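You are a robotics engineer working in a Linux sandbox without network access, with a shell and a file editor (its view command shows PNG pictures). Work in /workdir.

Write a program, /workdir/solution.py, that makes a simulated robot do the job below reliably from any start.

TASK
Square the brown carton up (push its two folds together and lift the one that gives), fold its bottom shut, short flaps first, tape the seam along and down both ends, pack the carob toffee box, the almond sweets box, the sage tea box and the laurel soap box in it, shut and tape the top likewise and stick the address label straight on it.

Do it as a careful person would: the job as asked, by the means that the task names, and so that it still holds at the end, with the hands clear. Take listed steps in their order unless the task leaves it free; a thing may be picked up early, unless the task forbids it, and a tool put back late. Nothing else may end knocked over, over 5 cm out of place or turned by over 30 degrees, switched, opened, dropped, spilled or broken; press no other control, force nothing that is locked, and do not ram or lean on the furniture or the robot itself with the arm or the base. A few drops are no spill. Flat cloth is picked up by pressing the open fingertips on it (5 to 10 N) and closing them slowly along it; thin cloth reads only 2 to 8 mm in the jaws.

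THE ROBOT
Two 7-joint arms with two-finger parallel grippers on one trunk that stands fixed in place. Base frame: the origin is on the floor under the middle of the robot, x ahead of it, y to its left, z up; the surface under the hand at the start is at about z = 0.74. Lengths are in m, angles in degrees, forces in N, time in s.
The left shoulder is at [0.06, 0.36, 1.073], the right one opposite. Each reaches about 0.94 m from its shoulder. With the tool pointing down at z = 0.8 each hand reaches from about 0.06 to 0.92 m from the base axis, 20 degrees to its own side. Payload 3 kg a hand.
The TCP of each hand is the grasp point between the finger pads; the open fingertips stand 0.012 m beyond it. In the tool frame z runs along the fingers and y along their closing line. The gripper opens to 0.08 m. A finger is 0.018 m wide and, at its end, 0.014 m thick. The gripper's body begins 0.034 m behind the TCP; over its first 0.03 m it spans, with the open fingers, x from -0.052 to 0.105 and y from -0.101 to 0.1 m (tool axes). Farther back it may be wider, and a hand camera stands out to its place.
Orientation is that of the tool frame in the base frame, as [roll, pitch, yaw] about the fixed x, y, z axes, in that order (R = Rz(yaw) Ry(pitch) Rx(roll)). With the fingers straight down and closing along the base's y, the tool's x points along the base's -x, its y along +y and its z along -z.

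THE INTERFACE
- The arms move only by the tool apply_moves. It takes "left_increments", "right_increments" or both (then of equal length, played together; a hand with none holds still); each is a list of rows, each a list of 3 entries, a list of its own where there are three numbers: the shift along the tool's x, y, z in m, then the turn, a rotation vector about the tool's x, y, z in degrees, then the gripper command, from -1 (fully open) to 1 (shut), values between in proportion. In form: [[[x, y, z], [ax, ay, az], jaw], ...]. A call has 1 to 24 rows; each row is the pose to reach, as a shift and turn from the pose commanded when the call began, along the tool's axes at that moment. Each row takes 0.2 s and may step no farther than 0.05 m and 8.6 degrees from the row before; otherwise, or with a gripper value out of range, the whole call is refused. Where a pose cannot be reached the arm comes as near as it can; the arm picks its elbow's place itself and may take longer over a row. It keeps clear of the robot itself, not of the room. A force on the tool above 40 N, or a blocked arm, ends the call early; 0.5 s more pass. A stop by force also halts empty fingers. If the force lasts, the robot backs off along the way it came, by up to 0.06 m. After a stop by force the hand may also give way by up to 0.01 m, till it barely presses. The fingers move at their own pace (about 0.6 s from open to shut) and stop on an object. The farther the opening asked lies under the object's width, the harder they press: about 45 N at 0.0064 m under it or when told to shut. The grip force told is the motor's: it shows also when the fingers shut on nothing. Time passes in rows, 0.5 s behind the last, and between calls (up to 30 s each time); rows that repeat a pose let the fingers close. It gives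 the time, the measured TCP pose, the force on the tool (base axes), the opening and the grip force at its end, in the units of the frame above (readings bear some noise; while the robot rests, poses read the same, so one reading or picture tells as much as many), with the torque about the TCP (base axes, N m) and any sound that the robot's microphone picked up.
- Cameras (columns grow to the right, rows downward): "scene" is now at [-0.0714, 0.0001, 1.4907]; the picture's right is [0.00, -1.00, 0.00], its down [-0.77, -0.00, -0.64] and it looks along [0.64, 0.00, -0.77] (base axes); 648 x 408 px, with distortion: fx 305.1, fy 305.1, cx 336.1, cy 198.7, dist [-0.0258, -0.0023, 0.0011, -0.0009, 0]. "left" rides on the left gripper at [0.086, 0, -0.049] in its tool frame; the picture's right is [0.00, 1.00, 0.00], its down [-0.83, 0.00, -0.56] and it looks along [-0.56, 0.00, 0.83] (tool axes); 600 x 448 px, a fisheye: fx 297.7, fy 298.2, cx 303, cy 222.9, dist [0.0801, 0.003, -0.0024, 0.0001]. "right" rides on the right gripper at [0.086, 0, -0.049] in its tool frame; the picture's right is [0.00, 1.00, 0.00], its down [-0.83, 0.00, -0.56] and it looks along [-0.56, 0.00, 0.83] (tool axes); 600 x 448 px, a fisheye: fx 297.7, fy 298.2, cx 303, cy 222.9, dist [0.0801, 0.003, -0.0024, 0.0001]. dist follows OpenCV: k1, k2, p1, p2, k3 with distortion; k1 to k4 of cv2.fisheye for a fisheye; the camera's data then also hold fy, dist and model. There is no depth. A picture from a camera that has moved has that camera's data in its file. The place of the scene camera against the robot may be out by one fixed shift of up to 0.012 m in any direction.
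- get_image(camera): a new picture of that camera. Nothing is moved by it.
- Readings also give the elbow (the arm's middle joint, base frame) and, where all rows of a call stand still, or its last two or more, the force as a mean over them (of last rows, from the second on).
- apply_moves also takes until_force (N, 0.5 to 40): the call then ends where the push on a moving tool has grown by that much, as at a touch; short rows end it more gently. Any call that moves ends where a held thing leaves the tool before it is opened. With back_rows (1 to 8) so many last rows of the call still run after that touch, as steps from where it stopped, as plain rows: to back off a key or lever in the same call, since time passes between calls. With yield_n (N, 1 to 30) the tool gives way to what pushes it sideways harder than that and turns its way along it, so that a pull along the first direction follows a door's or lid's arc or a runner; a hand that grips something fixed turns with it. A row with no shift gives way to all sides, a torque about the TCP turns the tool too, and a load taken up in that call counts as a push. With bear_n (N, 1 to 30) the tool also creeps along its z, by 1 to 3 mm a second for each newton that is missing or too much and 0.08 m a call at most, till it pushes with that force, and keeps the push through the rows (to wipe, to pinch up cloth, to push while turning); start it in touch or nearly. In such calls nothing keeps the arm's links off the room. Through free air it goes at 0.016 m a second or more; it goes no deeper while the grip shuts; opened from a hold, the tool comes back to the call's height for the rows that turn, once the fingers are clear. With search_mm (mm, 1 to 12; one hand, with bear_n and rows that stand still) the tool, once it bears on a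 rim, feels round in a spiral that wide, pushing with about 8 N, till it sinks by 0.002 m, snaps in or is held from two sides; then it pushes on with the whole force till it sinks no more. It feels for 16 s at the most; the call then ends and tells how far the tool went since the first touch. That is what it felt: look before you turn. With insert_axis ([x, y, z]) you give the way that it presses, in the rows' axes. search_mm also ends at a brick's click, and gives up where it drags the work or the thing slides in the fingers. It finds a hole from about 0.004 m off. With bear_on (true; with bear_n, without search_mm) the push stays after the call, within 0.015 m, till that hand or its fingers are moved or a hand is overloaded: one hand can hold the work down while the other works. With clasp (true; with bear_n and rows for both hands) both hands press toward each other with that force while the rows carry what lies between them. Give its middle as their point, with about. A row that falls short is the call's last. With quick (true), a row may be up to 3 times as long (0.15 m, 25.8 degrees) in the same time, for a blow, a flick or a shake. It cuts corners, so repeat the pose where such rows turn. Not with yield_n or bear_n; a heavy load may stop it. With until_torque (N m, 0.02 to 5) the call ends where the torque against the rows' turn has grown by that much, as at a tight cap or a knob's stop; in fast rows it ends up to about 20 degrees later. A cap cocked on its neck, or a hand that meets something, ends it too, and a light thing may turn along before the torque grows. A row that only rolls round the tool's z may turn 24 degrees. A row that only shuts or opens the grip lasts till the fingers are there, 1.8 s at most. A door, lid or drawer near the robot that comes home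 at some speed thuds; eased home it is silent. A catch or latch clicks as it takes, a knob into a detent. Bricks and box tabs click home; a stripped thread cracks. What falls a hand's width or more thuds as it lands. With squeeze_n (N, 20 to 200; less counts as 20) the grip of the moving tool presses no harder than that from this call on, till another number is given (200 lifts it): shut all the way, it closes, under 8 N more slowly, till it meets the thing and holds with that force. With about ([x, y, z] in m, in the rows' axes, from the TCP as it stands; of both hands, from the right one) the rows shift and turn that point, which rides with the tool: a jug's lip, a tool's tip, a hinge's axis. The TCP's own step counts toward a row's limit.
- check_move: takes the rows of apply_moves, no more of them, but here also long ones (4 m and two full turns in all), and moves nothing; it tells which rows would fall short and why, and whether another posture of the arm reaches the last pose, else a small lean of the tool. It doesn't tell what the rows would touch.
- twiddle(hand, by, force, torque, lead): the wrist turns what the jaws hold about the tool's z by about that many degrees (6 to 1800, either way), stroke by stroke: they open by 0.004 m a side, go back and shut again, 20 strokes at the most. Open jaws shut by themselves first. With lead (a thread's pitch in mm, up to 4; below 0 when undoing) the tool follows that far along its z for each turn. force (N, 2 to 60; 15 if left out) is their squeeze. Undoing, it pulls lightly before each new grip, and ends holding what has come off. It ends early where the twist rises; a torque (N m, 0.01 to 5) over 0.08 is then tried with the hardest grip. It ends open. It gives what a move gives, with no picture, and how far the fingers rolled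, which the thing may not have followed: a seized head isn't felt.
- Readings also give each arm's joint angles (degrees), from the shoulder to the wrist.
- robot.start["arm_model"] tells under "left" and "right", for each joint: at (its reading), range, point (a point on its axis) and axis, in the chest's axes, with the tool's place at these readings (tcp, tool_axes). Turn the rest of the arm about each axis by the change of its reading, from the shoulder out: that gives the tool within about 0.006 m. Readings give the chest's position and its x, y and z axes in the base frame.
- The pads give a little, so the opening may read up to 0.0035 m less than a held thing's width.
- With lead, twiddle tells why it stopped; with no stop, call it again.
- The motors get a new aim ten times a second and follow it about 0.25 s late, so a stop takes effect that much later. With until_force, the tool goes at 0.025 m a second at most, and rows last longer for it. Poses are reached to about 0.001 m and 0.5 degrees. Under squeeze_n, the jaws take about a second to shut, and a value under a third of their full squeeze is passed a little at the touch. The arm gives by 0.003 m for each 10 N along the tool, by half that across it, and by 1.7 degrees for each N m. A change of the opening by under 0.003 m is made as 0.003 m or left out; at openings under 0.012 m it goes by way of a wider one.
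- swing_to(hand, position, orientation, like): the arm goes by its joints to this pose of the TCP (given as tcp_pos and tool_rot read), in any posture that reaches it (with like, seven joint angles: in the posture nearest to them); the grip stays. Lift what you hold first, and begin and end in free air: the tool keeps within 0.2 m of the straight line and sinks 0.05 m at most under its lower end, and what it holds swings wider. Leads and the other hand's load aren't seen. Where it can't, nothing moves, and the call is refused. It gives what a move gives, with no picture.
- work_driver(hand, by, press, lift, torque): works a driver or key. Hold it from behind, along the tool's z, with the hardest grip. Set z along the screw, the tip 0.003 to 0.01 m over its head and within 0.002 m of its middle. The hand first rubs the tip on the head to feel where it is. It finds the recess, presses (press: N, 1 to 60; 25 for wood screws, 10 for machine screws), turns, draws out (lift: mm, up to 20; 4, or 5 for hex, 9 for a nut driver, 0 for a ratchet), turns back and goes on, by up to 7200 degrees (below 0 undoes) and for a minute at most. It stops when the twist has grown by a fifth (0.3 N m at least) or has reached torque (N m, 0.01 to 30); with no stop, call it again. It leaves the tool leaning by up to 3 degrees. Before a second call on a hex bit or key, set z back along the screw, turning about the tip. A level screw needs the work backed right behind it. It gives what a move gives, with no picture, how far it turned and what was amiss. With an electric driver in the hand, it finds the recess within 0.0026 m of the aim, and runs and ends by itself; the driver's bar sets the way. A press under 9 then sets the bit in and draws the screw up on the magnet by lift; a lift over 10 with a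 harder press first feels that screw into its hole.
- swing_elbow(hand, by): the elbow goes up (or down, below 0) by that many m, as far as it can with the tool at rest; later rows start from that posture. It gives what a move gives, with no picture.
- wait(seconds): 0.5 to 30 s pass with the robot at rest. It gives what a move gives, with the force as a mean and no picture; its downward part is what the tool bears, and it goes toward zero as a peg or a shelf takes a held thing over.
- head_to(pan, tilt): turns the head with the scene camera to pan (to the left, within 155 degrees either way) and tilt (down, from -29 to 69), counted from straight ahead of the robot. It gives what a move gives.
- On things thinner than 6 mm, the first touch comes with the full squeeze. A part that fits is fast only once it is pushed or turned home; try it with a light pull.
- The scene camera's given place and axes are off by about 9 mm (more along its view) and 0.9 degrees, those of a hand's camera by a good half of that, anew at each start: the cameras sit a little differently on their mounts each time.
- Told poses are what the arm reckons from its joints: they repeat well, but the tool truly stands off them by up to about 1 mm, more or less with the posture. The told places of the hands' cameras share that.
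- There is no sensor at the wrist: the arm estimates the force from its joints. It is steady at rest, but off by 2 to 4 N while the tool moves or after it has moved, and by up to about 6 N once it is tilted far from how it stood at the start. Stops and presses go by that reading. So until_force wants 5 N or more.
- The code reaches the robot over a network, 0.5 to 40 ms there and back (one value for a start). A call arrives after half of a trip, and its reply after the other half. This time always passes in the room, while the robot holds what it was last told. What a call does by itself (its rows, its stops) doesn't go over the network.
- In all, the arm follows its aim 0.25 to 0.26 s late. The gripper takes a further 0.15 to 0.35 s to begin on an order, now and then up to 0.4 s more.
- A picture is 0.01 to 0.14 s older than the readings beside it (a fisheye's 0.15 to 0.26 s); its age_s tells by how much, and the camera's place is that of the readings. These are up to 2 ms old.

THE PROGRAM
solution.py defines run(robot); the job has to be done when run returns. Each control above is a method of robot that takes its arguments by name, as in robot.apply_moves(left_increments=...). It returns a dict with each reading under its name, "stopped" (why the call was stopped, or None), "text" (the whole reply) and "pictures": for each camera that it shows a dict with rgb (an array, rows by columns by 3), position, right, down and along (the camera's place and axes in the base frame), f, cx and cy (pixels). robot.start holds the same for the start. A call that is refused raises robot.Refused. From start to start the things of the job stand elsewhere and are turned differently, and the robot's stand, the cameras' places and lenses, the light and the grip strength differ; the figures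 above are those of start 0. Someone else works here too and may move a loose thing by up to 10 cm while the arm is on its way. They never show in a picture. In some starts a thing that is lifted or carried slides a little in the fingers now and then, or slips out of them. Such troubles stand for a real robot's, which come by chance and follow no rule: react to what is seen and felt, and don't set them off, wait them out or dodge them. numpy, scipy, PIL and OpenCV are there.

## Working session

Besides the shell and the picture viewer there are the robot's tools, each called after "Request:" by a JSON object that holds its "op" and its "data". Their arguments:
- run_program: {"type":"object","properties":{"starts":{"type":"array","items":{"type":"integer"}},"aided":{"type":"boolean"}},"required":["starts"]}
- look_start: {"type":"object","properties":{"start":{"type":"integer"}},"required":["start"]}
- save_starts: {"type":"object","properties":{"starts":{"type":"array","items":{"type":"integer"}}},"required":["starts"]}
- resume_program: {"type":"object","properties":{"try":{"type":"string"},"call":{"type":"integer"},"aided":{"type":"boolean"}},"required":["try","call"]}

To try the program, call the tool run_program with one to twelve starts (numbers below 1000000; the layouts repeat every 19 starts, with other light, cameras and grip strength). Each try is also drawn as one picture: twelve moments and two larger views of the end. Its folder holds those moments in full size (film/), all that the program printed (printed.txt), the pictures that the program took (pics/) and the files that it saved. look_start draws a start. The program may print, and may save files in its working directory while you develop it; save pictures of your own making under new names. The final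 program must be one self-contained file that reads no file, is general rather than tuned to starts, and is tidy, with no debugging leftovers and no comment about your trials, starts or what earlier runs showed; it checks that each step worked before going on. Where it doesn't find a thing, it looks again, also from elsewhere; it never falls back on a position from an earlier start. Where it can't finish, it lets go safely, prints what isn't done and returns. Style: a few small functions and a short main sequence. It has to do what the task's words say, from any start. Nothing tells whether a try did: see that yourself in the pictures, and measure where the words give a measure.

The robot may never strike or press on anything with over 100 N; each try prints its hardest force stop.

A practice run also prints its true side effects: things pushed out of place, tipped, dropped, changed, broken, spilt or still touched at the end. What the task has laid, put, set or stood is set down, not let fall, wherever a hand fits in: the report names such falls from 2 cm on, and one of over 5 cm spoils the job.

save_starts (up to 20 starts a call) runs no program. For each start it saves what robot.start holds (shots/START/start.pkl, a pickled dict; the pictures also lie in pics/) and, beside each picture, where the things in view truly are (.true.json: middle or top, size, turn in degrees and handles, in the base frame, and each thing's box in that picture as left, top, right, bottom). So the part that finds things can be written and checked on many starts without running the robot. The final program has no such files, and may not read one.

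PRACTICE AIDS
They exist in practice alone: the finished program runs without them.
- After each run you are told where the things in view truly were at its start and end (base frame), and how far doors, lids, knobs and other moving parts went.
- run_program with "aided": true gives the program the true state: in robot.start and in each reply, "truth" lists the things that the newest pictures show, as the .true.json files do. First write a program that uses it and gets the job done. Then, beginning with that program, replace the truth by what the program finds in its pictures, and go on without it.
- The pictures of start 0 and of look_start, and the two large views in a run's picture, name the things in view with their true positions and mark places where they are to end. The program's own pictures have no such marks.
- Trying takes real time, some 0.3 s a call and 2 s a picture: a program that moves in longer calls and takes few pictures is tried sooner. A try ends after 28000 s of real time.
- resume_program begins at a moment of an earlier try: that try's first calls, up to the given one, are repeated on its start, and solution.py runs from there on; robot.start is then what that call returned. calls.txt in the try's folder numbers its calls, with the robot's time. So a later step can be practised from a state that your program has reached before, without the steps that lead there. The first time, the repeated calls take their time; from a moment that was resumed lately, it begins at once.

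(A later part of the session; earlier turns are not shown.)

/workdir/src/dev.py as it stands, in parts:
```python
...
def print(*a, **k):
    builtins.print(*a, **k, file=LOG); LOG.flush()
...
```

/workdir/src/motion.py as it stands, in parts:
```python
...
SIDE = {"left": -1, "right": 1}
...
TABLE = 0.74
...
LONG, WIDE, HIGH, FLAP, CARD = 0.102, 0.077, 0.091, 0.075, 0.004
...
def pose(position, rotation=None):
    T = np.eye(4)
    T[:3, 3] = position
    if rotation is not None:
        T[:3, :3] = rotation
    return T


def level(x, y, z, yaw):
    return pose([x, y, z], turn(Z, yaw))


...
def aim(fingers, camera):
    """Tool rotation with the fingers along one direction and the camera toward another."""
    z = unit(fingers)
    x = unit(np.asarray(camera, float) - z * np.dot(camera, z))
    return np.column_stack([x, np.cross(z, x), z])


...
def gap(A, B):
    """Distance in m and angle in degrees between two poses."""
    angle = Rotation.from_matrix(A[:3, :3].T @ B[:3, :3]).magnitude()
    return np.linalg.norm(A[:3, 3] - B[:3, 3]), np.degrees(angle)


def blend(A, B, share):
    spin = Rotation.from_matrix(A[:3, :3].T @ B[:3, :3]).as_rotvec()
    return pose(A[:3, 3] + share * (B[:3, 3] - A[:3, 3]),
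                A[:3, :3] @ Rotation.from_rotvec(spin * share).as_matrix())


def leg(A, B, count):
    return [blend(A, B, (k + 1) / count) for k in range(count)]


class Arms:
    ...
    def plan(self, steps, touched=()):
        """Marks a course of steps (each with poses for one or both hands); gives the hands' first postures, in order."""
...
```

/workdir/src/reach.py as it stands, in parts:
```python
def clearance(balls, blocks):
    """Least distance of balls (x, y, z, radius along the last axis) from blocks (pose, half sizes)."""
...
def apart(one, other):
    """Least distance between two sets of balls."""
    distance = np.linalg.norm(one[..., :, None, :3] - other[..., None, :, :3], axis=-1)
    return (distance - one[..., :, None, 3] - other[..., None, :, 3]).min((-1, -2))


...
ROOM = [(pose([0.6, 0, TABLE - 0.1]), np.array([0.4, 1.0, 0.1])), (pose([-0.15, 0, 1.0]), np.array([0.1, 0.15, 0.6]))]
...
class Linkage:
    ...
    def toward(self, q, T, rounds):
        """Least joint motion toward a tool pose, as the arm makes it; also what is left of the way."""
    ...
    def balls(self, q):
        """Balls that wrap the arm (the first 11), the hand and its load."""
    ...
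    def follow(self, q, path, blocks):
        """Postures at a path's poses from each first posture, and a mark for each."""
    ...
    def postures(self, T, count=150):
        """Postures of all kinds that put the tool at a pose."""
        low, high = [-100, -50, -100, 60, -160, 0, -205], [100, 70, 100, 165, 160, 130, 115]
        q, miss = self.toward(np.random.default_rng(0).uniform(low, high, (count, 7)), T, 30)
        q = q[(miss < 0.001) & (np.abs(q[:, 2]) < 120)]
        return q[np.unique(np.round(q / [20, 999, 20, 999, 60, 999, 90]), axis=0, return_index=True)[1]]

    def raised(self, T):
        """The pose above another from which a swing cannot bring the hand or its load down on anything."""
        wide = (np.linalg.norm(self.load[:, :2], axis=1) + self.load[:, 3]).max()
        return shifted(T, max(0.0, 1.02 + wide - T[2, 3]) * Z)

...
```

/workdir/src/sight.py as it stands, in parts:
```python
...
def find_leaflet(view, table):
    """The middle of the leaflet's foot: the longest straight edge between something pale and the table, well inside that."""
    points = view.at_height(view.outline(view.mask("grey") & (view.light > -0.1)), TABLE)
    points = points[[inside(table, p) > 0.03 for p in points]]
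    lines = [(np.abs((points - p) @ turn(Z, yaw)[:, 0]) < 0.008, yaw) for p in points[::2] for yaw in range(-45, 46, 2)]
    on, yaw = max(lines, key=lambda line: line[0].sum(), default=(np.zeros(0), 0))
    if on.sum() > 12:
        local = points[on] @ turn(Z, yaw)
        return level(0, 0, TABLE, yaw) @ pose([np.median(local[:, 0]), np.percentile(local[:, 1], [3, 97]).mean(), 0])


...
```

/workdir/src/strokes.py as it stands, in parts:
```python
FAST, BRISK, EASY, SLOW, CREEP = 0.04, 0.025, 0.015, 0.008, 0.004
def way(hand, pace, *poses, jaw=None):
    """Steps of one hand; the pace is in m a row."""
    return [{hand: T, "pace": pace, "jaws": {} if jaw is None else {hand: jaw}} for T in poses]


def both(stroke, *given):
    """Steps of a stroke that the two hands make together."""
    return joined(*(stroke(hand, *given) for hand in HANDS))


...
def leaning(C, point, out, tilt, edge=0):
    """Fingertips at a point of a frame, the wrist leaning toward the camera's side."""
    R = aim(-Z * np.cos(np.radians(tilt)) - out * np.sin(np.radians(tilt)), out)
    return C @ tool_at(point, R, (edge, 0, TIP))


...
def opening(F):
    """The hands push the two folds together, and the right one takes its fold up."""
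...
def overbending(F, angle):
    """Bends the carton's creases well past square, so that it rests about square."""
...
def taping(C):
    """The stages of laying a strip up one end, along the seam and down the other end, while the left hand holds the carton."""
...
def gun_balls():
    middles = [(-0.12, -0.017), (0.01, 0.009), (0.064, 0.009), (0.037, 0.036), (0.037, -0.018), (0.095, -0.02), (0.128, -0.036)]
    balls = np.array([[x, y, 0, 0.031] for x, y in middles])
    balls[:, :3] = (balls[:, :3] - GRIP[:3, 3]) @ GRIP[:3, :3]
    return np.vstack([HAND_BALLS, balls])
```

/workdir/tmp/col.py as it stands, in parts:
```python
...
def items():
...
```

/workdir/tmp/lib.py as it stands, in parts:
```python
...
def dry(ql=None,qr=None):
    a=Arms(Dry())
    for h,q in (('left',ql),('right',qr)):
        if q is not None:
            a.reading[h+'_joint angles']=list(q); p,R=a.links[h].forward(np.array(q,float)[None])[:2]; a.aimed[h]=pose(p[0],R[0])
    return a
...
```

```bash
cd /workdir && sed -i 's/points = points\[\[inside(table, p) > 0.03 for p in points\]\]/points = points[[p[0] > 0.45 and inside(table, p) > 0.03 for p in points]]/' src/sight.py && cat >> tmp/lib.py <<'E'
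def parts(L,q,path,blocks=()):
    out=[]; k=0
    for k,(A,B) in enumerate(zip(path,path[1:])):
        d,an=gap(A,B); c=int(np.ceil(max(d/.03,an/6)))
        for i in range(c):
            b=q; q,miss=L.toward(q,blend(A,B,(i+1)/c),3); bl=L.balls(q); arm,hand=bl[:,:11],bl[:,11:]
            out.append((k+1,np.column_stack([(np.minimum(q-L.limits[0],L.limits[1]-q)-1)/15,1-miss/.002,clearance(arm,ROOM+list(blocks))/.04,clearance(hand,list(blocks))/.02,apart(arm[:,:3],hand)/.03,2-np.abs(q-b).max(1)/18]),q))
    return out
NM=['j1','j2','j3','j4','j5','j6','j7','miss','room','hand','self','jump']
def why(L,path,blocks=(),count=400):
    q=L.postures(path[0],count)
    if not len(q): return -9,'none'
    o=parts(L,q,path,blocks); M=np.array([x[1] for x in o]); best=M.min((0,2)).argmax(); m=M[:,best]; t,c=np.unravel_index(m.argmin(),m.shape)
    return max(m.min(),-9),'%s@%d'%(NM[c],o[t][0])
E
cat > tmp/scan7.py <<'E'
exec(open('tmp/lib.py').read())
import itertools
a=dry(); L=a.links['right']
for beta,cam in eval(sys.argv[1]):
  GRIP=pose([-0.036,-0.017,0.004],aim([np.sin(np.radians(beta)),0,-np.cos(np.radians(beta))],cam*X)); L.load=gun_balls()
  print('beta',beta,cam)
  for psi in (100,115,130,145):
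    for x in (.43,.48,.53):
      row=[]
      for y in (-.05,-.15,-.25):
        r=[why(L,[s['right'] for s in sum(taping(level(x,y,rim,psi+90)).values(),[]) if 'right' in s]) for rim in (.907,.833)]
        row.append('%5.2f %-8s'%min(r))
      print(psi,x,*row,flush=True)
E
export OMP_NUM_THREADS=1; python3 tmp/scan7.py "[(6,-1)]" > tmp/s1.txt & python3 tmp/scan7.py "[(25,-1)]" > tmp/s2.txt; wait; paste tmp/s1.txt tmp/s2.txt
```

```text
beta 6 -1	beta 25 -1
100 0.43 -9.00 miss@13  -9.00 miss@13  -1.11 self@14 	100 0.43 -9.00 miss@13  -9.00 miss@16  -9.00 miss@13 
100 0.48 -9.00 miss@13  -9.00 miss@13   0.22 j4@15   	100 0.48 -9.00 miss@13  -9.00 miss@16  -9.00 miss@15 
100 0.53  0.07 j4@13     0.07 j4@13     0.72 j4@15   	100 0.53 -3.51 miss@13  -9.00 miss@13   0.02 j4@15   
115 0.43 -5.82 miss@13   0.06 j4@13    -0.47 self@13 	115 0.43 -9.00 miss@15  -9.00 miss@15  -0.47 self@13 
115 0.48  0.30 j4@13     0.82 j4@15     1.00 miss@1  	115 0.48 -9.00 miss@13   0.08 j4@13     0.86 j4@15   
115 0.53  0.86 j4@13     1.00 miss@1    1.00 miss@1  	115 0.53  0.12 j4@13     0.55 j4@15     0.99 miss@10 
130 0.43  0.83 j4@15     0.92 self@13   1.00 miss@1  	130 0.43  0.08 j4@15     0.58 room@19   1.00 miss@10 
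130 0.48  0.99 miss@1    1.00 miss@1    1.00 miss@1  	130 0.48  0.88 j4@15     1.00 miss@1    1.00 miss@1  
130 0.53 -9.00 none      0.97 miss@1    0.99 miss@1  	130 0.53 -9.00 none      0.85 miss@1    0.97 miss@1  
145 0.43  1.00 miss@1    1.00 miss@1    1.00 miss@1  	145 0.43  0.99 miss@1    1.00 miss@1    1.00 miss@1  
145 0.48  0.96 miss@1    0.99 miss@1    1.00 miss@1  	145 0.48 -9.00 none      0.99 miss@1    0.99 miss@1  
145 0.53 -9.00 none     -9.00 none      0.97 miss@1  	145 0.53 -9.00 none     -9.00 none     -3.59 miss@1  
```

```bash
cd /workdir && cat >> tmp/lib.py <<'E'
def duo(a,steps,blocks=(),count=300):
    """best joint mark ignoring the approach, with the reason"""
    res={}
    for h,L in a.links.items():
        path=[[s[h] for s in steps if h in s][0]]
        for s in steps: path.append(s.get(h,path[-1]))
        q=L.postures(path[0],count)
        if not len(q): return -9,h[0]+':none'
        tr,m=L.follow(q,path,list(blocks)); k=np.argsort(-m)[:20]
        if m.max()<0: w=why(L,path,blocks,count); return w[0],h[0]+':'+w[1]
        res[h]=(L.balls(tr[k]),m[k],tr[k],path)
    l,r=res['left'],res['right']; D=apart(l[0][:,None],r[0][None]); B=(D.min(-1)+.01)/.04
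    M=np.minimum(np.minimum.outer(l[1],r[1]),B); i,j=np.unravel_index(M.argmax(),M.shape)
    if B[i,j]<=M[i,j]:
        t=D[i,j].argmin(); d=np.linalg.norm(l[0][i,t,:,None,:3]-r[0][j,t,None,:,:3],axis=-1)-l[0][i,t,:,None,3]-r[0][j,t,None,:,3]
        return M[i,j],'b@%d:%d-%d'%(t,*np.unravel_index(d.argmin(),d.shape))
    h,k=('left',i) if l[1][i]<r[1][j] else ('right',j)
    o=parts(a.links[h],res[h][2][k,:1],res[h][3],blocks); Mm=np.array([x[1][0] for x in o]); t,c=np.unravel_index(Mm.argmin(),Mm.shape)
    return M[i,j],'%s:%s@%d'%(h[0],NM[c],o[t][0])
E
cat > tmp/scan8.py <<'E'
exec(open('tmp/lib.py').read())
a=dry(); a.links['right'].load=gun_balls()
for psi in map(int,sys.argv[1:]):
    for x in (.43,.48,.53):
      row=[]
      for y in (-.05,-.15,-.25):
        row+=['%5.2f %-13s'%duo(a,sum(taping(level(x,y,rim,psi+90)).values(),[])) for rim in (.907,.833)]
      print(psi,x,*row,flush=True)
E
export OMP_NUM_THREADS=1; python3 tmp/scan8.py 115 125 > tmp/s1.txt & python3 tmp/scan8.py 135 145 > tmp/s2.txt; wait; cat tmp/s1.txt tmp/s2.txt
```

```text
115 0.43 -5.82 r:miss@24     -0.79 r:room@30      0.06 r:j4@24        0.17 r:j4@24       -0.47 r:self@24      0.19 r:self@24    
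115 0.48  0.30 r:j4@24        0.44 r:j4@24        0.45 b@18:18-25     0.45 b@18:18-25     0.45 b@18:18-25     0.45 b@18:18-25   
115 0.53  0.45 b@18:18-25     0.45 b@18:18-25     0.45 b@18:18-25     0.45 b@18:18-25    -4.63 l:miss@31      0.45 b@18:18-25   
125 0.43  0.45 b@18:18-25     0.45 b@18:18-25     0.45 b@18:18-25     0.45 b@18:18-25     0.45 b@18:18-25     0.45 b@18:18-25   
125 0.48  0.45 b@18:18-25     0.45 b@18:18-25     0.45 b@18:18-25     0.45 b@18:18-25     0.45 b@18:18-25     0.45 b@18:18-25   
125 0.53  0.45 b@18:18-25     0.45 b@18:18-25     0.45 b@18:18-25     0.45 b@18:18-25     0.16 b@0:16-4       0.45 b@18:18-25   
135 0.43  0.45 b@18:18-25     0.45 b@18:18-25     0.45 b@18:18-25     0.45 b@18:18-25     0.45 b@18:18-25     0.45 b@18:18-25   
135 0.48  0.45 b@18:18-25     0.45 b@18:18-25     0.45 b@18:18-25     0.45 b@18:18-25     0.26 b@2:8-3        0.45 b@18:18-25   
135 0.53 -9.00 r:none        -9.00 r:none        -0.83 b@3:8-3       -0.15 b@2:8-3       -9.00 l:none        -0.61 b@2:8-3      
145 0.43  0.45 b@18:18-25     0.45 b@18:18-25     0.45 b@18:18-25     0.45 b@18:18-25     0.14 b@2:8-3        0.25 b@0:8-3      
145 0.48 -0.91 b@3:8-3       -0.06 b@2:8-3       -0.27 b@2:8-3        0.13 b@0:9-3       -1.24 l:miss@2      -0.39 b@0:9-3      
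145 0.53 -9.00 r:none        -9.00 r:none        -9.00 r:none        -9.00 r:none        -9.00 l:none        -9.00 l:none       
```

```bash
cd /workdir && cat > tmp/d1.py <<'E'
exec(open('tmp/lib.py').read())
a=dry([12,10,5,105,0,63,19],[12,10,5,105,0,63,19]); a.links['right'].load=gun_balls()
for x,y,psi,rim in ((.45,-.1,140,.907),(.45,-.1,125,.907),(.5,-.1,125,.833),(.45,-.2,125,.907),(.55,-.1,125,.907),(.5,-.25,125,.907)):
    st=sum(taping(level(x,y,rim,psi+90)).values(),[])
    print(x,y,psi,duo(a,st))
    try: a.plan(st); print('   plan',np.round(a.why,2))
    except Exception as e: print('   ',e); continue
    for h,L in a.links.items():
        path=[[s[h] for s in st if h in s][0]]
        for s in st: path.append(s.get(h,path[-1]))
        q=L.postures(path[0]); m=L.follow(q,path,[])[1]; dn=L.follow(q,[path[0],L.raised(path[0])],[])[1]
        print('   ',h,len(q),'ok',(m>.2).sum(),'with raise',((m>.2)&(dn>.2)).sum(),L.raised(path[0])[:3,3])
E
python3 tmp/d1.py
```

```text
0.45 -0.1 140 (np.float64(0.4452398844736697), 'b@18:18-25')
   plan [ 0.99  1.   -1.27]
    left 24 ok 12 with raise 12 [ 0.415  -0.1417  1.137 ]
    right 22 ok 15 with raise 15 [0.5765 0.0445 1.2148]
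0.45 -0.1 125 (np.float64(0.4453042753272265), 'b@18:18-25')
   plan [ 0.99  0.76 -0.47]
    left 22 ok 10 with raise 10 [ 0.4054 -0.1312  1.137 ]
    right 21 ok 16 with raise 16 [0.6096 0.0069 1.2148]
0.5 -0.1 125 (np.float64(0.44523963715941695), 'b@18:18-25')
   plan [ 0.96  1.   -0.2 ]
    left 20 ok 10 with raise 10 [ 0.4554 -0.1312  1.137 ]
    right 21 ok 17 with raise 16 [0.6596 0.0069 1.2148]
0.45 -0.2 125 (np.float64(0.4452398932172707), 'b@18:18-25')
   plan [ 0.98  1.   -0.15]
    left 21 ok 9 with raise 9 [ 0.4054 -0.2312  1.137 ]
    right 23 ok 17 with raise 17 [ 0.6096 -0.0931  1.2148]
0.55 -0.1 125 (-9, 'r:none')
    cannot reshape array of size 0 into shape (0,newaxis,4)
0.5 -0.25 125 (np.float64(0.44523908739347134), 'b@18:18-25')
   plan [ 0.96  1.   -0.38]
    left 18 ok 9 with raise 0 [ 0.4554 -0.2812  1.137 ]
    right 17 ok 14 with raise 14 [ 0.6596 -0.1431  1.2148]
```

```bash
cd /workdir && cat >> src/strokes.py <<'E'


def pinching(hand, C, height=0.053):
    return leaning(C, [SIDE[hand] * LONG, SIDE[hand] * 0.05, height], SIDE[hand] * Y, 10)


def carrying(hand, C, goal):
    """The hands pinch the short flaps, which keeps the tube square, and slide it to a goal."""
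    track = [pinching(hand, F) for F in leg(C, goal, int(np.ceil(max(1, gap(C, goal)[1] / 6))))]
    return (way(hand, FAST, pinching(hand, C, 0.13), jaw=0.04) + way(hand, EASY, pinching(hand, C)) + way(hand, EASY, pinching(hand, C), jaw=0)
            + way(hand, 0.011, *track) + way(hand, EASY, track[-1], jaw=0.03) + way(hand, FAST, pinching(hand, goal, 0.13)))
E
cat > tmp/scan9.py <<'E'
exec(open('tmp/lib.py').read())
a=dry()
f=lambda st:'%5.2f %-10s'%duo(a,st,count=200)
for h in map(int,sys.argv[1:]):
  for x in (.36,.42,.48,.54):
    for y in (-.05,-.15,-.25):
        F=level(x,y,TABLE,h)
        print(h,x,y,f(opening(F)),f(overbending(F,31)),'|',*[f(both(rolling_over,level(x,y,.819,h),level(x+.02,y,.8645,h),l,.104)) for l in (20,35,50,65)],'|',f(both(carrying,level(x+.02,y,.907,h),level(.47,y/2-.08,.907,-145))),flush=True)
E
export OMP_NUM_THREADS=1; python3 tmp/scan9.py -75 -90 > tmp/s1.txt & python3 tmp/scan9.py -105 -120 > tmp/s2.txt; wait; cat tmp/s1.txt tmp/s2.txt | sed 's/  */ /g'
```

```text
-75 0.36 -0.05 1.00 l:miss@2 0.09 l:j4@9 | -9.00 l:miss@11 -9.00 l:miss@2 -9.00 l:miss@2 -9.00 l:miss@15 | 1.00 l:miss@9 
-75 0.36 -0.15 1.00 r:miss@15 0.53 l:miss@9 | 0.08 l:j2@13 0.17 r:j4@5 0.10 r:j4@5 -0.35 l:miss@2 | 1.00 l:miss@9 
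-75 0.36 -0.25 1.00 r:miss@15 0.87 r:j4@12 | -2.22 l:miss@3 0.29 r:j4@5 0.04 r:j4@5 -0.02 r:j4@5 | 1.00 r:miss@17 
-75 0.42 -0.05 1.00 l:miss@2 0.41 l:room@9 | 0.12 l:j2@13 0.34 l:j5@3 -5.44 l:miss@3 -9.00 l:miss@2 | 1.00 l:miss@2 
-75 0.42 -0.15 1.00 r:miss@15 1.00 l:miss@9 | 0.02 l:j2@13 0.55 l:j2@13 0.32 r:j2@4 0.06 r:j6@4 | 1.00 r:miss@17 
-75 0.42 -0.25 1.00 r:miss@15 1.00 l:miss@9 | -1.55 l:room@2 0.33 l:j2@13 0.56 r:j4@5 0.40 r:j4@5 | 1.00 r:miss@17 
-75 0.48 -0.05 1.00 l:miss@2 0.99 l:miss@9 | 0.55 l:miss@6 0.47 l:j2@13 -4.52 l:miss@3 -9.00 l:miss@15 | 1.00 r:miss@17 
-75 0.48 -0.15 1.00 l:miss@12 1.00 l:miss@9 | 0.52 l:miss@2 0.45 l:j2@13 0.62 l:j5@3 0.39 l:j5@3 | 1.00 r:miss@17 
-75 0.48 -0.25 1.00 l:miss@2 1.00 l:miss@9 | 0.95 l:miss@2 0.42 l:j2@13 0.90 l:miss@2 0.91 r:j4@5 | 1.00 r:miss@17 
-75 0.54 -0.05 1.00 l:miss@2 1.00 l:miss@9 | 0.91 l:miss@2 0.51 l:j2@13 -5.52 l:miss@3 -9.00 l:miss@3 | 1.00 r:miss@2 
-75 0.54 -0.15 1.00 l:miss@12 1.00 l:miss@9 | 0.96 l:miss@6 0.46 l:j2@13 0.39 l:j5@3 0.19 l:j5@3 | 1.00 r:miss@17 
-75 0.54 -0.25 1.00 l:miss@12 1.00 l:miss@9 | 0.94 r:miss@15 0.27 l:j2@13 0.72 l:j2@13 0.87 l:miss@2 | 1.00 r:miss@17 
-90 0.36 -0.05 0.42 r:j4@15 0.39 r:j4@4 | -0.02 r:j4@2 -9.00 r:miss@2 -9.00 l:miss@3 -9.00 l:miss@3 | 1.00 l:miss@2 
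-90 0.36 -0.15 0.46 r:j4@14 0.41 r:j4@14 | -8.57 r:miss@5 -9.00 r:miss@2 -3.25 l:miss@3 -9.00 l:miss@4 | 1.00 l:miss@7 
-90 0.36 -0.25 0.68 r:j4@14 0.47 r:j4@12 | 0.06 r:j4@5 -9.00 r:miss@5 -9.00 r:miss@6 -9.00 r:miss@6 | 1.00 l:miss@13 
-90 0.42 -0.05 1.00 l:miss@12 1.00 l:miss@9 | 0.68 r:j4@2 0.42 l:miss@2 -9.00 l:miss@4 -9.00 l:miss@4 | 1.00 l:miss@7 
-90 0.42 -0.15 1.00 l:miss@12 1.00 l:miss@9 | 0.55 r:j4@5 0.37 r:j4@5 -7.69 l:miss@3 -9.00 l:miss@3 | 1.00 r:miss@15 
-90 0.42 -0.25 1.00 l:miss@12 0.92 r:j4@12 | 0.73 r:j4@5 0.21 r:j7@3 -0.18 l:miss@2 0.01 l:miss@9 | 1.00 r:miss@15 
-90 0.48 -0.05 0.99 l:miss@12 1.00 l:miss@9 | 0.97 l:miss@6 0.77 l:miss@2 -2.51 l:miss@4 -9.00 l:miss@4 | 1.00 r:miss@15 
-90 0.48 -0.15 1.00 l:miss@12 1.00 l:miss@9 | 0.97 l:miss@2 0.76 l:j5@4 -4.92 l:miss@3 -9.00 l:miss@3 | 1.00 r:miss@15 
-90 0.48 -0.25 1.00 l:miss@12 1.00 l:miss@9 | 0.99 l:miss@6 0.77 r:j4@5 -1.02 l:miss@2 -7.97 l:miss@3 | 1.00 r:miss@15 
-90 0.54 -0.05 1.00 l:miss@12 1.00 r:miss@11 | 0.99 l:miss@2 0.98 l:miss@2 0.24 l:j5@4 -9.00 l:miss@4 | 1.00 r:miss@15 
-90 0.54 -0.15 1.00 l:miss@12 1.00 r:miss@18 | 0.99 l:miss@15 0.99 l:miss@2 -0.04 l:j5@4 -9.00 l:miss@4 | 1.00 r:miss@15 
-90 0.54 -0.25 0.99 l:miss@12 1.00 r:miss@18 | 0.98 l:miss@15 0.99 l:miss@15 0.04 l:j5@3 -9.00 l:miss@3 | 1.00 r:miss@15 
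-105 0.36 -0.05 -9.00 r:miss@17 -9.00 r:miss@3 | -2.45 r:miss@7 -9.00 r:miss@2 -3.31 l:miss@4 -9.00 l:miss@4 | 1.00 l:miss@2 
-105 0.36 -0.15 -9.00 r:miss@17 -9.00 r:miss@16 | -9.00 r:none -9.00 r:miss@11 -3.06 l:miss@15 -9.00 l:miss@4 | 1.00 l:miss@4 
-105 0.36 -0.25 -0.00 r:j4@14 -0.06 r:j2@18 | -9.00 r:miss@5 -9.00 r:none -2.05 l:miss@3 -9.00 l:miss@3 | 1.00 l:miss@10 
-105 0.42 -0.05 0.10 r:j4@2 0.01 r:j4@2 | -0.01 r:j4@2 -2.11 r:miss@2 -9.00 r:miss@3 -9.00 l:miss@4 | 1.00 l:miss@4 
-105 0.42 -0.15 0.36 r:j2@17 0.16 r:j2@18 | -2.66 r:miss@2 -9.00 r:miss@12 -9.00 r:miss@4 -9.00 l:miss@4 | 1.00 r:miss@12 
-105 0.42 -0.25 0.65 r:j4@14 0.64 r:j4@14 | 0.05 r:j4@5 -5.52 r:miss@5 -9.00 r:miss@6 -9.00 l:miss@4 | 1.00 r:miss@12 
-105 0.48 -0.05 0.79 r:j4@17 0.69 r:j4@2 | 0.65 r:j7@4 0.41 r:j5@3 -9.00 r:miss@3 -9.00 l:miss@2 | 1.00 r:miss@12 
-105 0.48 -0.15 1.00 r:miss@2 1.00 r:miss@4 | 0.60 r:j4@2 0.38 r:j2@13 -6.56 r:miss@4 -9.00 l:miss@4 | 1.00 r:miss@12 
-105 0.48 -0.25 1.00 l:miss@2 1.00 r:miss@18 | -1.57 l:miss@13 0.29 r:j4@5 0.04 r:j4@5 -9.00 l:miss@4 | 1.00 r:miss@12 
-105 0.54 -0.05 1.00 r:miss@15 1.00 r:miss@16 | 0.88 l:miss@15 0.64 r:j2@13 -9.00 r:miss@4 -9.00 l:miss@2 | 1.00 r:miss@12 
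-105 0.54 -0.15 1.00 l:miss@2 1.00 r:miss@18 | -8.60 l:miss@12 0.93 r:room@5 -0.02 r:j5@4 -1.77 l:miss@4 | 1.00 r:miss@12 
-105 0.54 -0.25 1.00 l:miss@2 1.00 l:miss@9 | -9.00 l:miss@13 -9.00 l:miss@13 0.71 r:j4@5 -7.97 l:miss@4 | 1.00 r:miss@10 
-120 0.36 -0.05 -9.00 r:none -9.00 r:none | -9.00 r:miss@2 -9.00 r:miss@2 -0.18 l:miss@2 -9.00 l:miss@2 | 1.00 r:miss@2 
-120 0.36 -0.15 -9.00 r:miss@2 -9.00 r:none | -9.00 r:miss@11 -9.00 r:miss@5 -9.00 r:none -3.94 l:miss@4 | 1.00 l:miss@4 
-120 0.36 -0.25 -9.00 r:miss@17 -9.00 r:miss@16 | -9.00 r:none -9.00 r:none -9.00 r:miss@15 -7.43 l:miss@4 | 1.00 r:miss@2 
-120 0.42 -0.05 -9.00 r:miss@17 -9.00 r:miss@18 | -9.00 r:miss@5 -9.00 r:miss@2 -9.00 r:miss@15 -9.00 r:miss@8 | 1.00 r:miss@10 
-120 0.42 -0.15 -9.00 r:miss@17 -9.00 r:none | -9.00 r:miss@11 -9.00 r:miss@5 -9.00 r:miss@2 -0.40 l:room@5 | 1.00 r:miss@10 
-120 0.42 -0.25 -0.24 r:miss@13 -0.50 r:room@12 | -9.00 l:miss@13 -9.00 r:miss@11 -9.00 r:miss@6 -0.07 l:j5@4 | 1.00 r:miss@10 
-120 0.48 -0.05 -9.00 r:miss@17 -9.00 r:miss@18 | -9.00 l:miss@13 0.27 r:j4@2 -4.92 r:miss@3 -0.07 r:j4@2 | 1.00 r:miss@10 
-120 0.48 -0.15 -0.01 r:j4@17 -0.07 r:j4@2 | -9.00 l:miss@14 -1.66 l:miss@15 -9.00 r:miss@15 -9.00 r:miss@15 | 1.00 r:miss@10 
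-120 0.48 -0.25 0.52 r:j2@2 0.54 r:j4@4 | -9.00 l:miss@14 -9.00 l:miss@14 -3.03 l:miss@12 -9.00 r:miss@4 | 1.00 r:miss@10 
-120 0.54 -0.05 0.49 r:j4@2 0.30 r:j4@2 | -9.00 l:miss@14 -9.00 l:miss@13 -0.02 r:j5@3 -4.94 r:miss@10 | 1.00 r:miss@10 
-120 0.54 -0.15 0.67 r:j4@2 0.59 r:j4@2 | -9.00 l:miss@13 -9.00 l:miss@15 -5.70 l:miss@14 -9.00 r:miss@3 | 1.00 r:miss@10 
-120 0.54 -0.25 1.00 r:miss@2 1.00 r:miss@18 | -9.00 l:miss@13 -9.00 l:miss@13 -9.00 l:miss@13 -6.27 l:miss@13 | 1.00 l:miss@2 
```

```bash
cd /workdir && ls && ls src exp tmp && wc -l src/* && cat mk.sh && cat src/motion.py
```

```text
__pycache__
exp
last.sh
mk.sh
pics
pics.sh
runs
shots
solution.py
src
start0
tmp
exp:
clasp.py
collect.py
e1.py
e10.py
e11.py
e12.py
e13.py
e14.py
e15.py
e16.py
e17.py
e18.py
e19.py
e2.py
e20.py
e21.py
e22.py
e23.py
e24.py
e25.py
e3.py
e4.py
e5.py
e6.py
e7.py
e8.py
e9.py
flap.py
gun.py
head.py
old_strokes.py
open.py

src:
camera.py
dev.py
motion.py
reach.py
sight.py
strokes.py

tmp:
a.jpg
b.jpg
cal.py
cal2.py
cal3.py
col.py
col2.py
d1.py
f1.py
found.pkl
kin.py
lib.py
mont.py
o1.py
ov0.png
ov1.png
ov2.png
ov3.png
s1.txt
s2.txt
scan.py
scan2.py
scan3.py
scan5.py
scan6.py
scan7.py
scan8.py
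scan9.py
t.py
  131 src/camera.py
   55 src/dev.py
  235 src/motion.py
  131 src/reach.py
   98 src/sight.py
  166 src/strokes.py
  816 total
#!/bin/bash
# usage: mk.sh file...  -> solution.py = motion + dev + files
cd /workdir; cat src/motion.py src/reach.py src/camera.py src/strokes.py src/dev.py exp/head.py "$@" > solution.py; python3 -m py_compile solution.py
import cv2
import numpy as np
from scipy.spatial.transform import Rotation

HANDS = ("left", "right")
SIDE = {"left": -1, "right": 1}
X, Y, Z = np.eye(3)
TABLE = 0.74
TIP, FINGER = 0.012, 0.009
LONG, WIDE, HIGH, FLAP, CARD = 0.102, 0.077, 0.091, 0.075, 0.004


class Failed(Exception):
    """A step of the job did not work."""


def unit(v):
    v = np.asarray(v, float)
    return v / np.linalg.norm(v)


def turn(axis, degrees):
    return Rotation.from_rotvec(unit(axis) * np.radians(degrees)).as_matrix()


def pose(position, rotation=None):
    T = np.eye(4)
    T[:3, 3] = position
    if rotation is not None:
        T[:3, :3] = rotation
    return T


def level(x, y, z, yaw):
    return pose([x, y, z], turn(Z, yaw))


def bearing(v):
    return np.degrees(np.arctan2(v[1], v[0]))


def aim(fingers, camera):
    """Tool rotation with the fingers along one direction and the camera toward another."""
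    z = unit(fingers)
    x = unit(np.asarray(camera, float) - z * np.dot(camera, z))
    return np.column_stack([x, np.cross(z, x), z])


def shifted(T, shift):
    return pose(T[:3, 3] + shift, T[:3, :3])


def turned(T, point, axis, degrees):
    R = turn(axis, degrees)
    return pose(point + R @ (T[:3, 3] - point), R @ T[:3, :3])


def tool_at(point, R, offset=(0, 0, TIP)):
    """Pose that brings a point of the tool (the fingertips, if not given) to a place."""
    return pose(np.asarray(point, float) - R @ np.asarray(offset, float), R)


def gap(A, B):
    """Distance in m and angle in degrees between two poses."""
    angle = Rotation.from_matrix(A[:3, :3].T @ B[:3, :3]).magnitude()
    return np.linalg.norm(A[:3, 3] - B[:3, 3]), np.degrees(angle)


def blend(A, B, share):
    spin = Rotation.from_matrix(A[:3, :3].T @ B[:3, :3]).as_rotvec()
    return pose(A[:3, 3] + share * (B[:3, 3] - A[:3, 3]),
                A[:3, :3] @ Rotation.from_rotvec(spin * share).as_matrix())


def leg(A, B, count):
    return [blend(A, B, (k + 1) / count) for k in range(count)]


class Arms:
    """Moves the hands through poses given in the base frame."""

    def __init__(self, robot):
        self.robot = robot
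        self.reading = robot.wait(seconds=0.5)
        self.aimed = {h: self.at(h) for h in HANDS}
        self.links = {h: Linkage(getattr(robot, "first", robot.start), h) for h in HANDS}
        self.blocks = {}
        self.heard = ""
        self.opening = {h: self.width(h) if self.grip(h) < 5 else 0.0 for h in HANDS}

    def at(self, hand):
        R = Rotation.from_euler("xyz", self.reading[hand + "_tool_rot"], degrees=True)
        return pose(self.reading[hand + "_tcp_pos"], R.as_matrix())

    def width(self, hand):
        return self.reading[hand + "_gripper_width"]

    def grip(self, hand):
        return self.reading[hand + "_gripper_force"]

    def force(self, hand):
        return np.array(self.reading[hand + "_force"])

    def joints(self, hand):
        return np.array(self.reading[hand + "_joint angles"])

    def rest(self, seconds=0.5):
        self.reading = self.robot.wait(seconds=seconds)

    def rows(self, hand, path):
        back = np.linalg.inv(self.aimed[hand])
        jaw = float(np.clip(1 - self.opening[hand] / 0.04, -1, 1))
        steps = [back @ T for T in path]
        return [[s[:3, 3].tolist(), Rotation.from_matrix(s[:3, :3]).as_rotvec(degrees=True).tolist(), jaw]
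                for s in steps]

    def fill(self, ways, step, swivel):
        """Cuts the legs between the given poses into rows."""
        paths = {h: [] for h in ways}
        last = {h: self.aimed[h] for h in ways}
        for k in range(max(len(w) for w in ways.values())):
            goal = {h: w[min(k, len(w) - 1)] for h, w in ways.items()}
            gaps = [gap(last[h], goal[h]) for h in ways]
            count = int(np.ceil(max(1e-3, *(max(d / step, a / swivel) for d, a in gaps))))
            for h in ways:
                paths[h] += [blend(last[h], goal[h], (i + 1) / count) for i in range(count)]
            last = goal
        return paths

    def move(self, step=0.04, swivel=8.0, **given):
        """Moves one or both hands through their poses; gives the reason for a stop, if any."""
        ways = {h: given.pop(h) for h in HANDS if h in given}
        ways = {h: w if isinstance(w, list) else [w] for h, w in ways.items()}
        paths = self.fill(ways, step, swivel)
        for first in range(0, len(next(iter(paths.values()))), 24):
            parts = {h: p[first:first + 24] for h, p in paths.items()}
            rows = {h + "_increments": self.rows(h, p) for h, p in parts.items()}
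            self.reading = self.robot.apply_moves(**rows, **given)
            self.heard += self.reading.get("heard") or ""
            stopped = self.reading["stopped"]
            for h, part in parts.items():
                off, askew = gap(self.at(h), part[-1])
                if not stopped and "bear_n" not in given and (off > 0.015 or askew > 6):
                    stopped = "fell short"
                self.aimed[h] = self.at(h) if stopped or "bear_n" in given else part[-1]
            if stopped:
                return stopped
        return None

    def jaws(self, squeeze=None, **openings):
        self.opening.update(openings)
        extra = {"squeeze_n": squeeze} if squeeze else {}
        self.move(**{h: [self.aimed[h]] for h in openings}, **extra)

    def swing(self, hand, T, like=None):
        angles = Rotation.from_matrix(T[:3, :3]).as_euler("xyz", degrees=True)
        extra = {} if like is None else {"like": [float(a) for a in like]}
        self.reading = self.robot.swing_to(hand=hand, position=T[:3, 3].tolist(), orientation=angles.tolist(), **extra)
        self.aimed[hand] = self.at(hand)

    def plan(self, steps, touched=()):
        """Marks a course of steps (each with poses for one or both hands); gives the hands' first postures, in order."""
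        blocks = [b for name, b in self.blocks.items() if name not in touched]
        passed = [b for name, b in self.blocks.items() if name in touched]
        found = {}
        for h, link in self.links.items():
            given = [step[h] for step in steps if h in step]
            path = [given[0] if given else self.aimed[h]]
            for step in steps:
                path.append(step.get(h, path[-1]))
            ways, tracks, marks, costs = link.options(self.joints(h), path[1:], blocks, passed, given)
            keep = np.argsort(costs - np.minimum(marks, 0.6))[:12]
            found[h] = dict(keep=keep, first=ways[keep, -4], ways=link.balls(ways[keep]), tracks=link.balls(tracks[keep]),
                            marks=marks[keep] if given else np.ones(1), costs=costs[keep])
        left, right = found["left"], found["right"]
        lw, rw = left["ways"][:, None], right["ways"][None]
        orders = [np.minimum(apart(lw[:, :, 1:], rw[:, :, :1]), apart(lw[:, :, -1:], rw[:, :, 1:])).min(-1),
                  np.minimum(apart(lw[:, :, :1], rw[:, :, 1:]), apart(lw[:, :, 1:], rw[:, :, -1:])).min(-1)]
        between = (np.minimum(apart(left["tracks"][:, None], right["tracks"][None]).min(-1), np.max(orders, 0) - 0.01) + 0.01) / 0.04
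        marks = np.minimum(np.minimum.outer(left["marks"], right["marks"]), between)
        worth = np.minimum(marks, 0.5) + 0.15 * marks - np.add.outer(left["costs"], right["costs"]) - 2 * (marks < 0.05)
        i, j = np.unravel_index(worth.argmax(), worth.shape)
        self.why = (left["marks"][i], right["marks"][j], between[i, j])
        firsts = [(h, found[h]["keep"][k], found[h]["first"][k]) for h, k in zip(HANDS, (i, j))]
        return marks[i, j], firsts if orders[0][i, j] >= orders[1][i, j] else firsts[::-1]

    def ready(self, steps, touched=()):
        """Brings the hands to where a course of steps begins, in postures that can follow all of it."""
        starts = {h: step[h] for step in steps[::-1] for h in step}
        for attempt in range(4):
            mark, firsts = self.plan(steps, touched)
            print("ready", np.round(self.why, 2), [(h[0], q.round() if k > 1 else int(k)) for h, k, q in firsts])
            if mark > 0 and all(self.enter(h, starts[h], kind, q) for h, kind, q in firsts if h in starts):
                return
            self.withdraw(attempt)
        raise Failed("the arms find no way to their next place")

    def enter(self, hand, T, kind, posture):
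        """Takes a hand to a pose: straight (kind 0), overhead (1) or by a swing into a posture."""
        up, over = (self.links[hand].raised(end) for end in (self.aimed[hand], T))
        if kind > 1:
            self.go(**{hand: up}, step=0.045)
            try:
                self.swing(hand, over, posture)
            except self.robot.Refused:
                return False
        self.go(**{hand: [up, over, T] if kind == 1 else T}, step=0.045)
        return True

    def withdraw(self, variant=0):
        """Both hands go up and out to their own sides."""
        ways = {}
        for h in HANDS:
            here = self.aimed[h]
            high = max(here[2, 3], 1.12 + 0.03 * variant)
            side = [0.5 - 0.04 * (variant % 2), -SIDE[h] * (0.32 - 0.05 * variant), high]
            ways[h] = [shifted(here, (high - here[2, 3]) * Z), pose(side, here[:3, :3])]
        self.move(**ways, step=0.045)

    def go(self, step=0.015, **given):
        """A move that has to go through."""
        stopped = self.move(step=step, **given)
        if stopped:
            raise Failed(f"a move was stopped ({stopped})")

    def play(self, steps, **given):
        """Goes through a course of steps."""
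        ways = {h: [self.aimed[h]] for step in steps for h in step}
        for step in steps:
            for h, way in ways.items():
                way.append(step.get(h, way[-1]))
        self.go(**{h: way[1:] for h, way in ways.items()}, **given)

    def picture(self, camera):
        return self.robot.get_image(camera=camera)["pictures"][camera]
```

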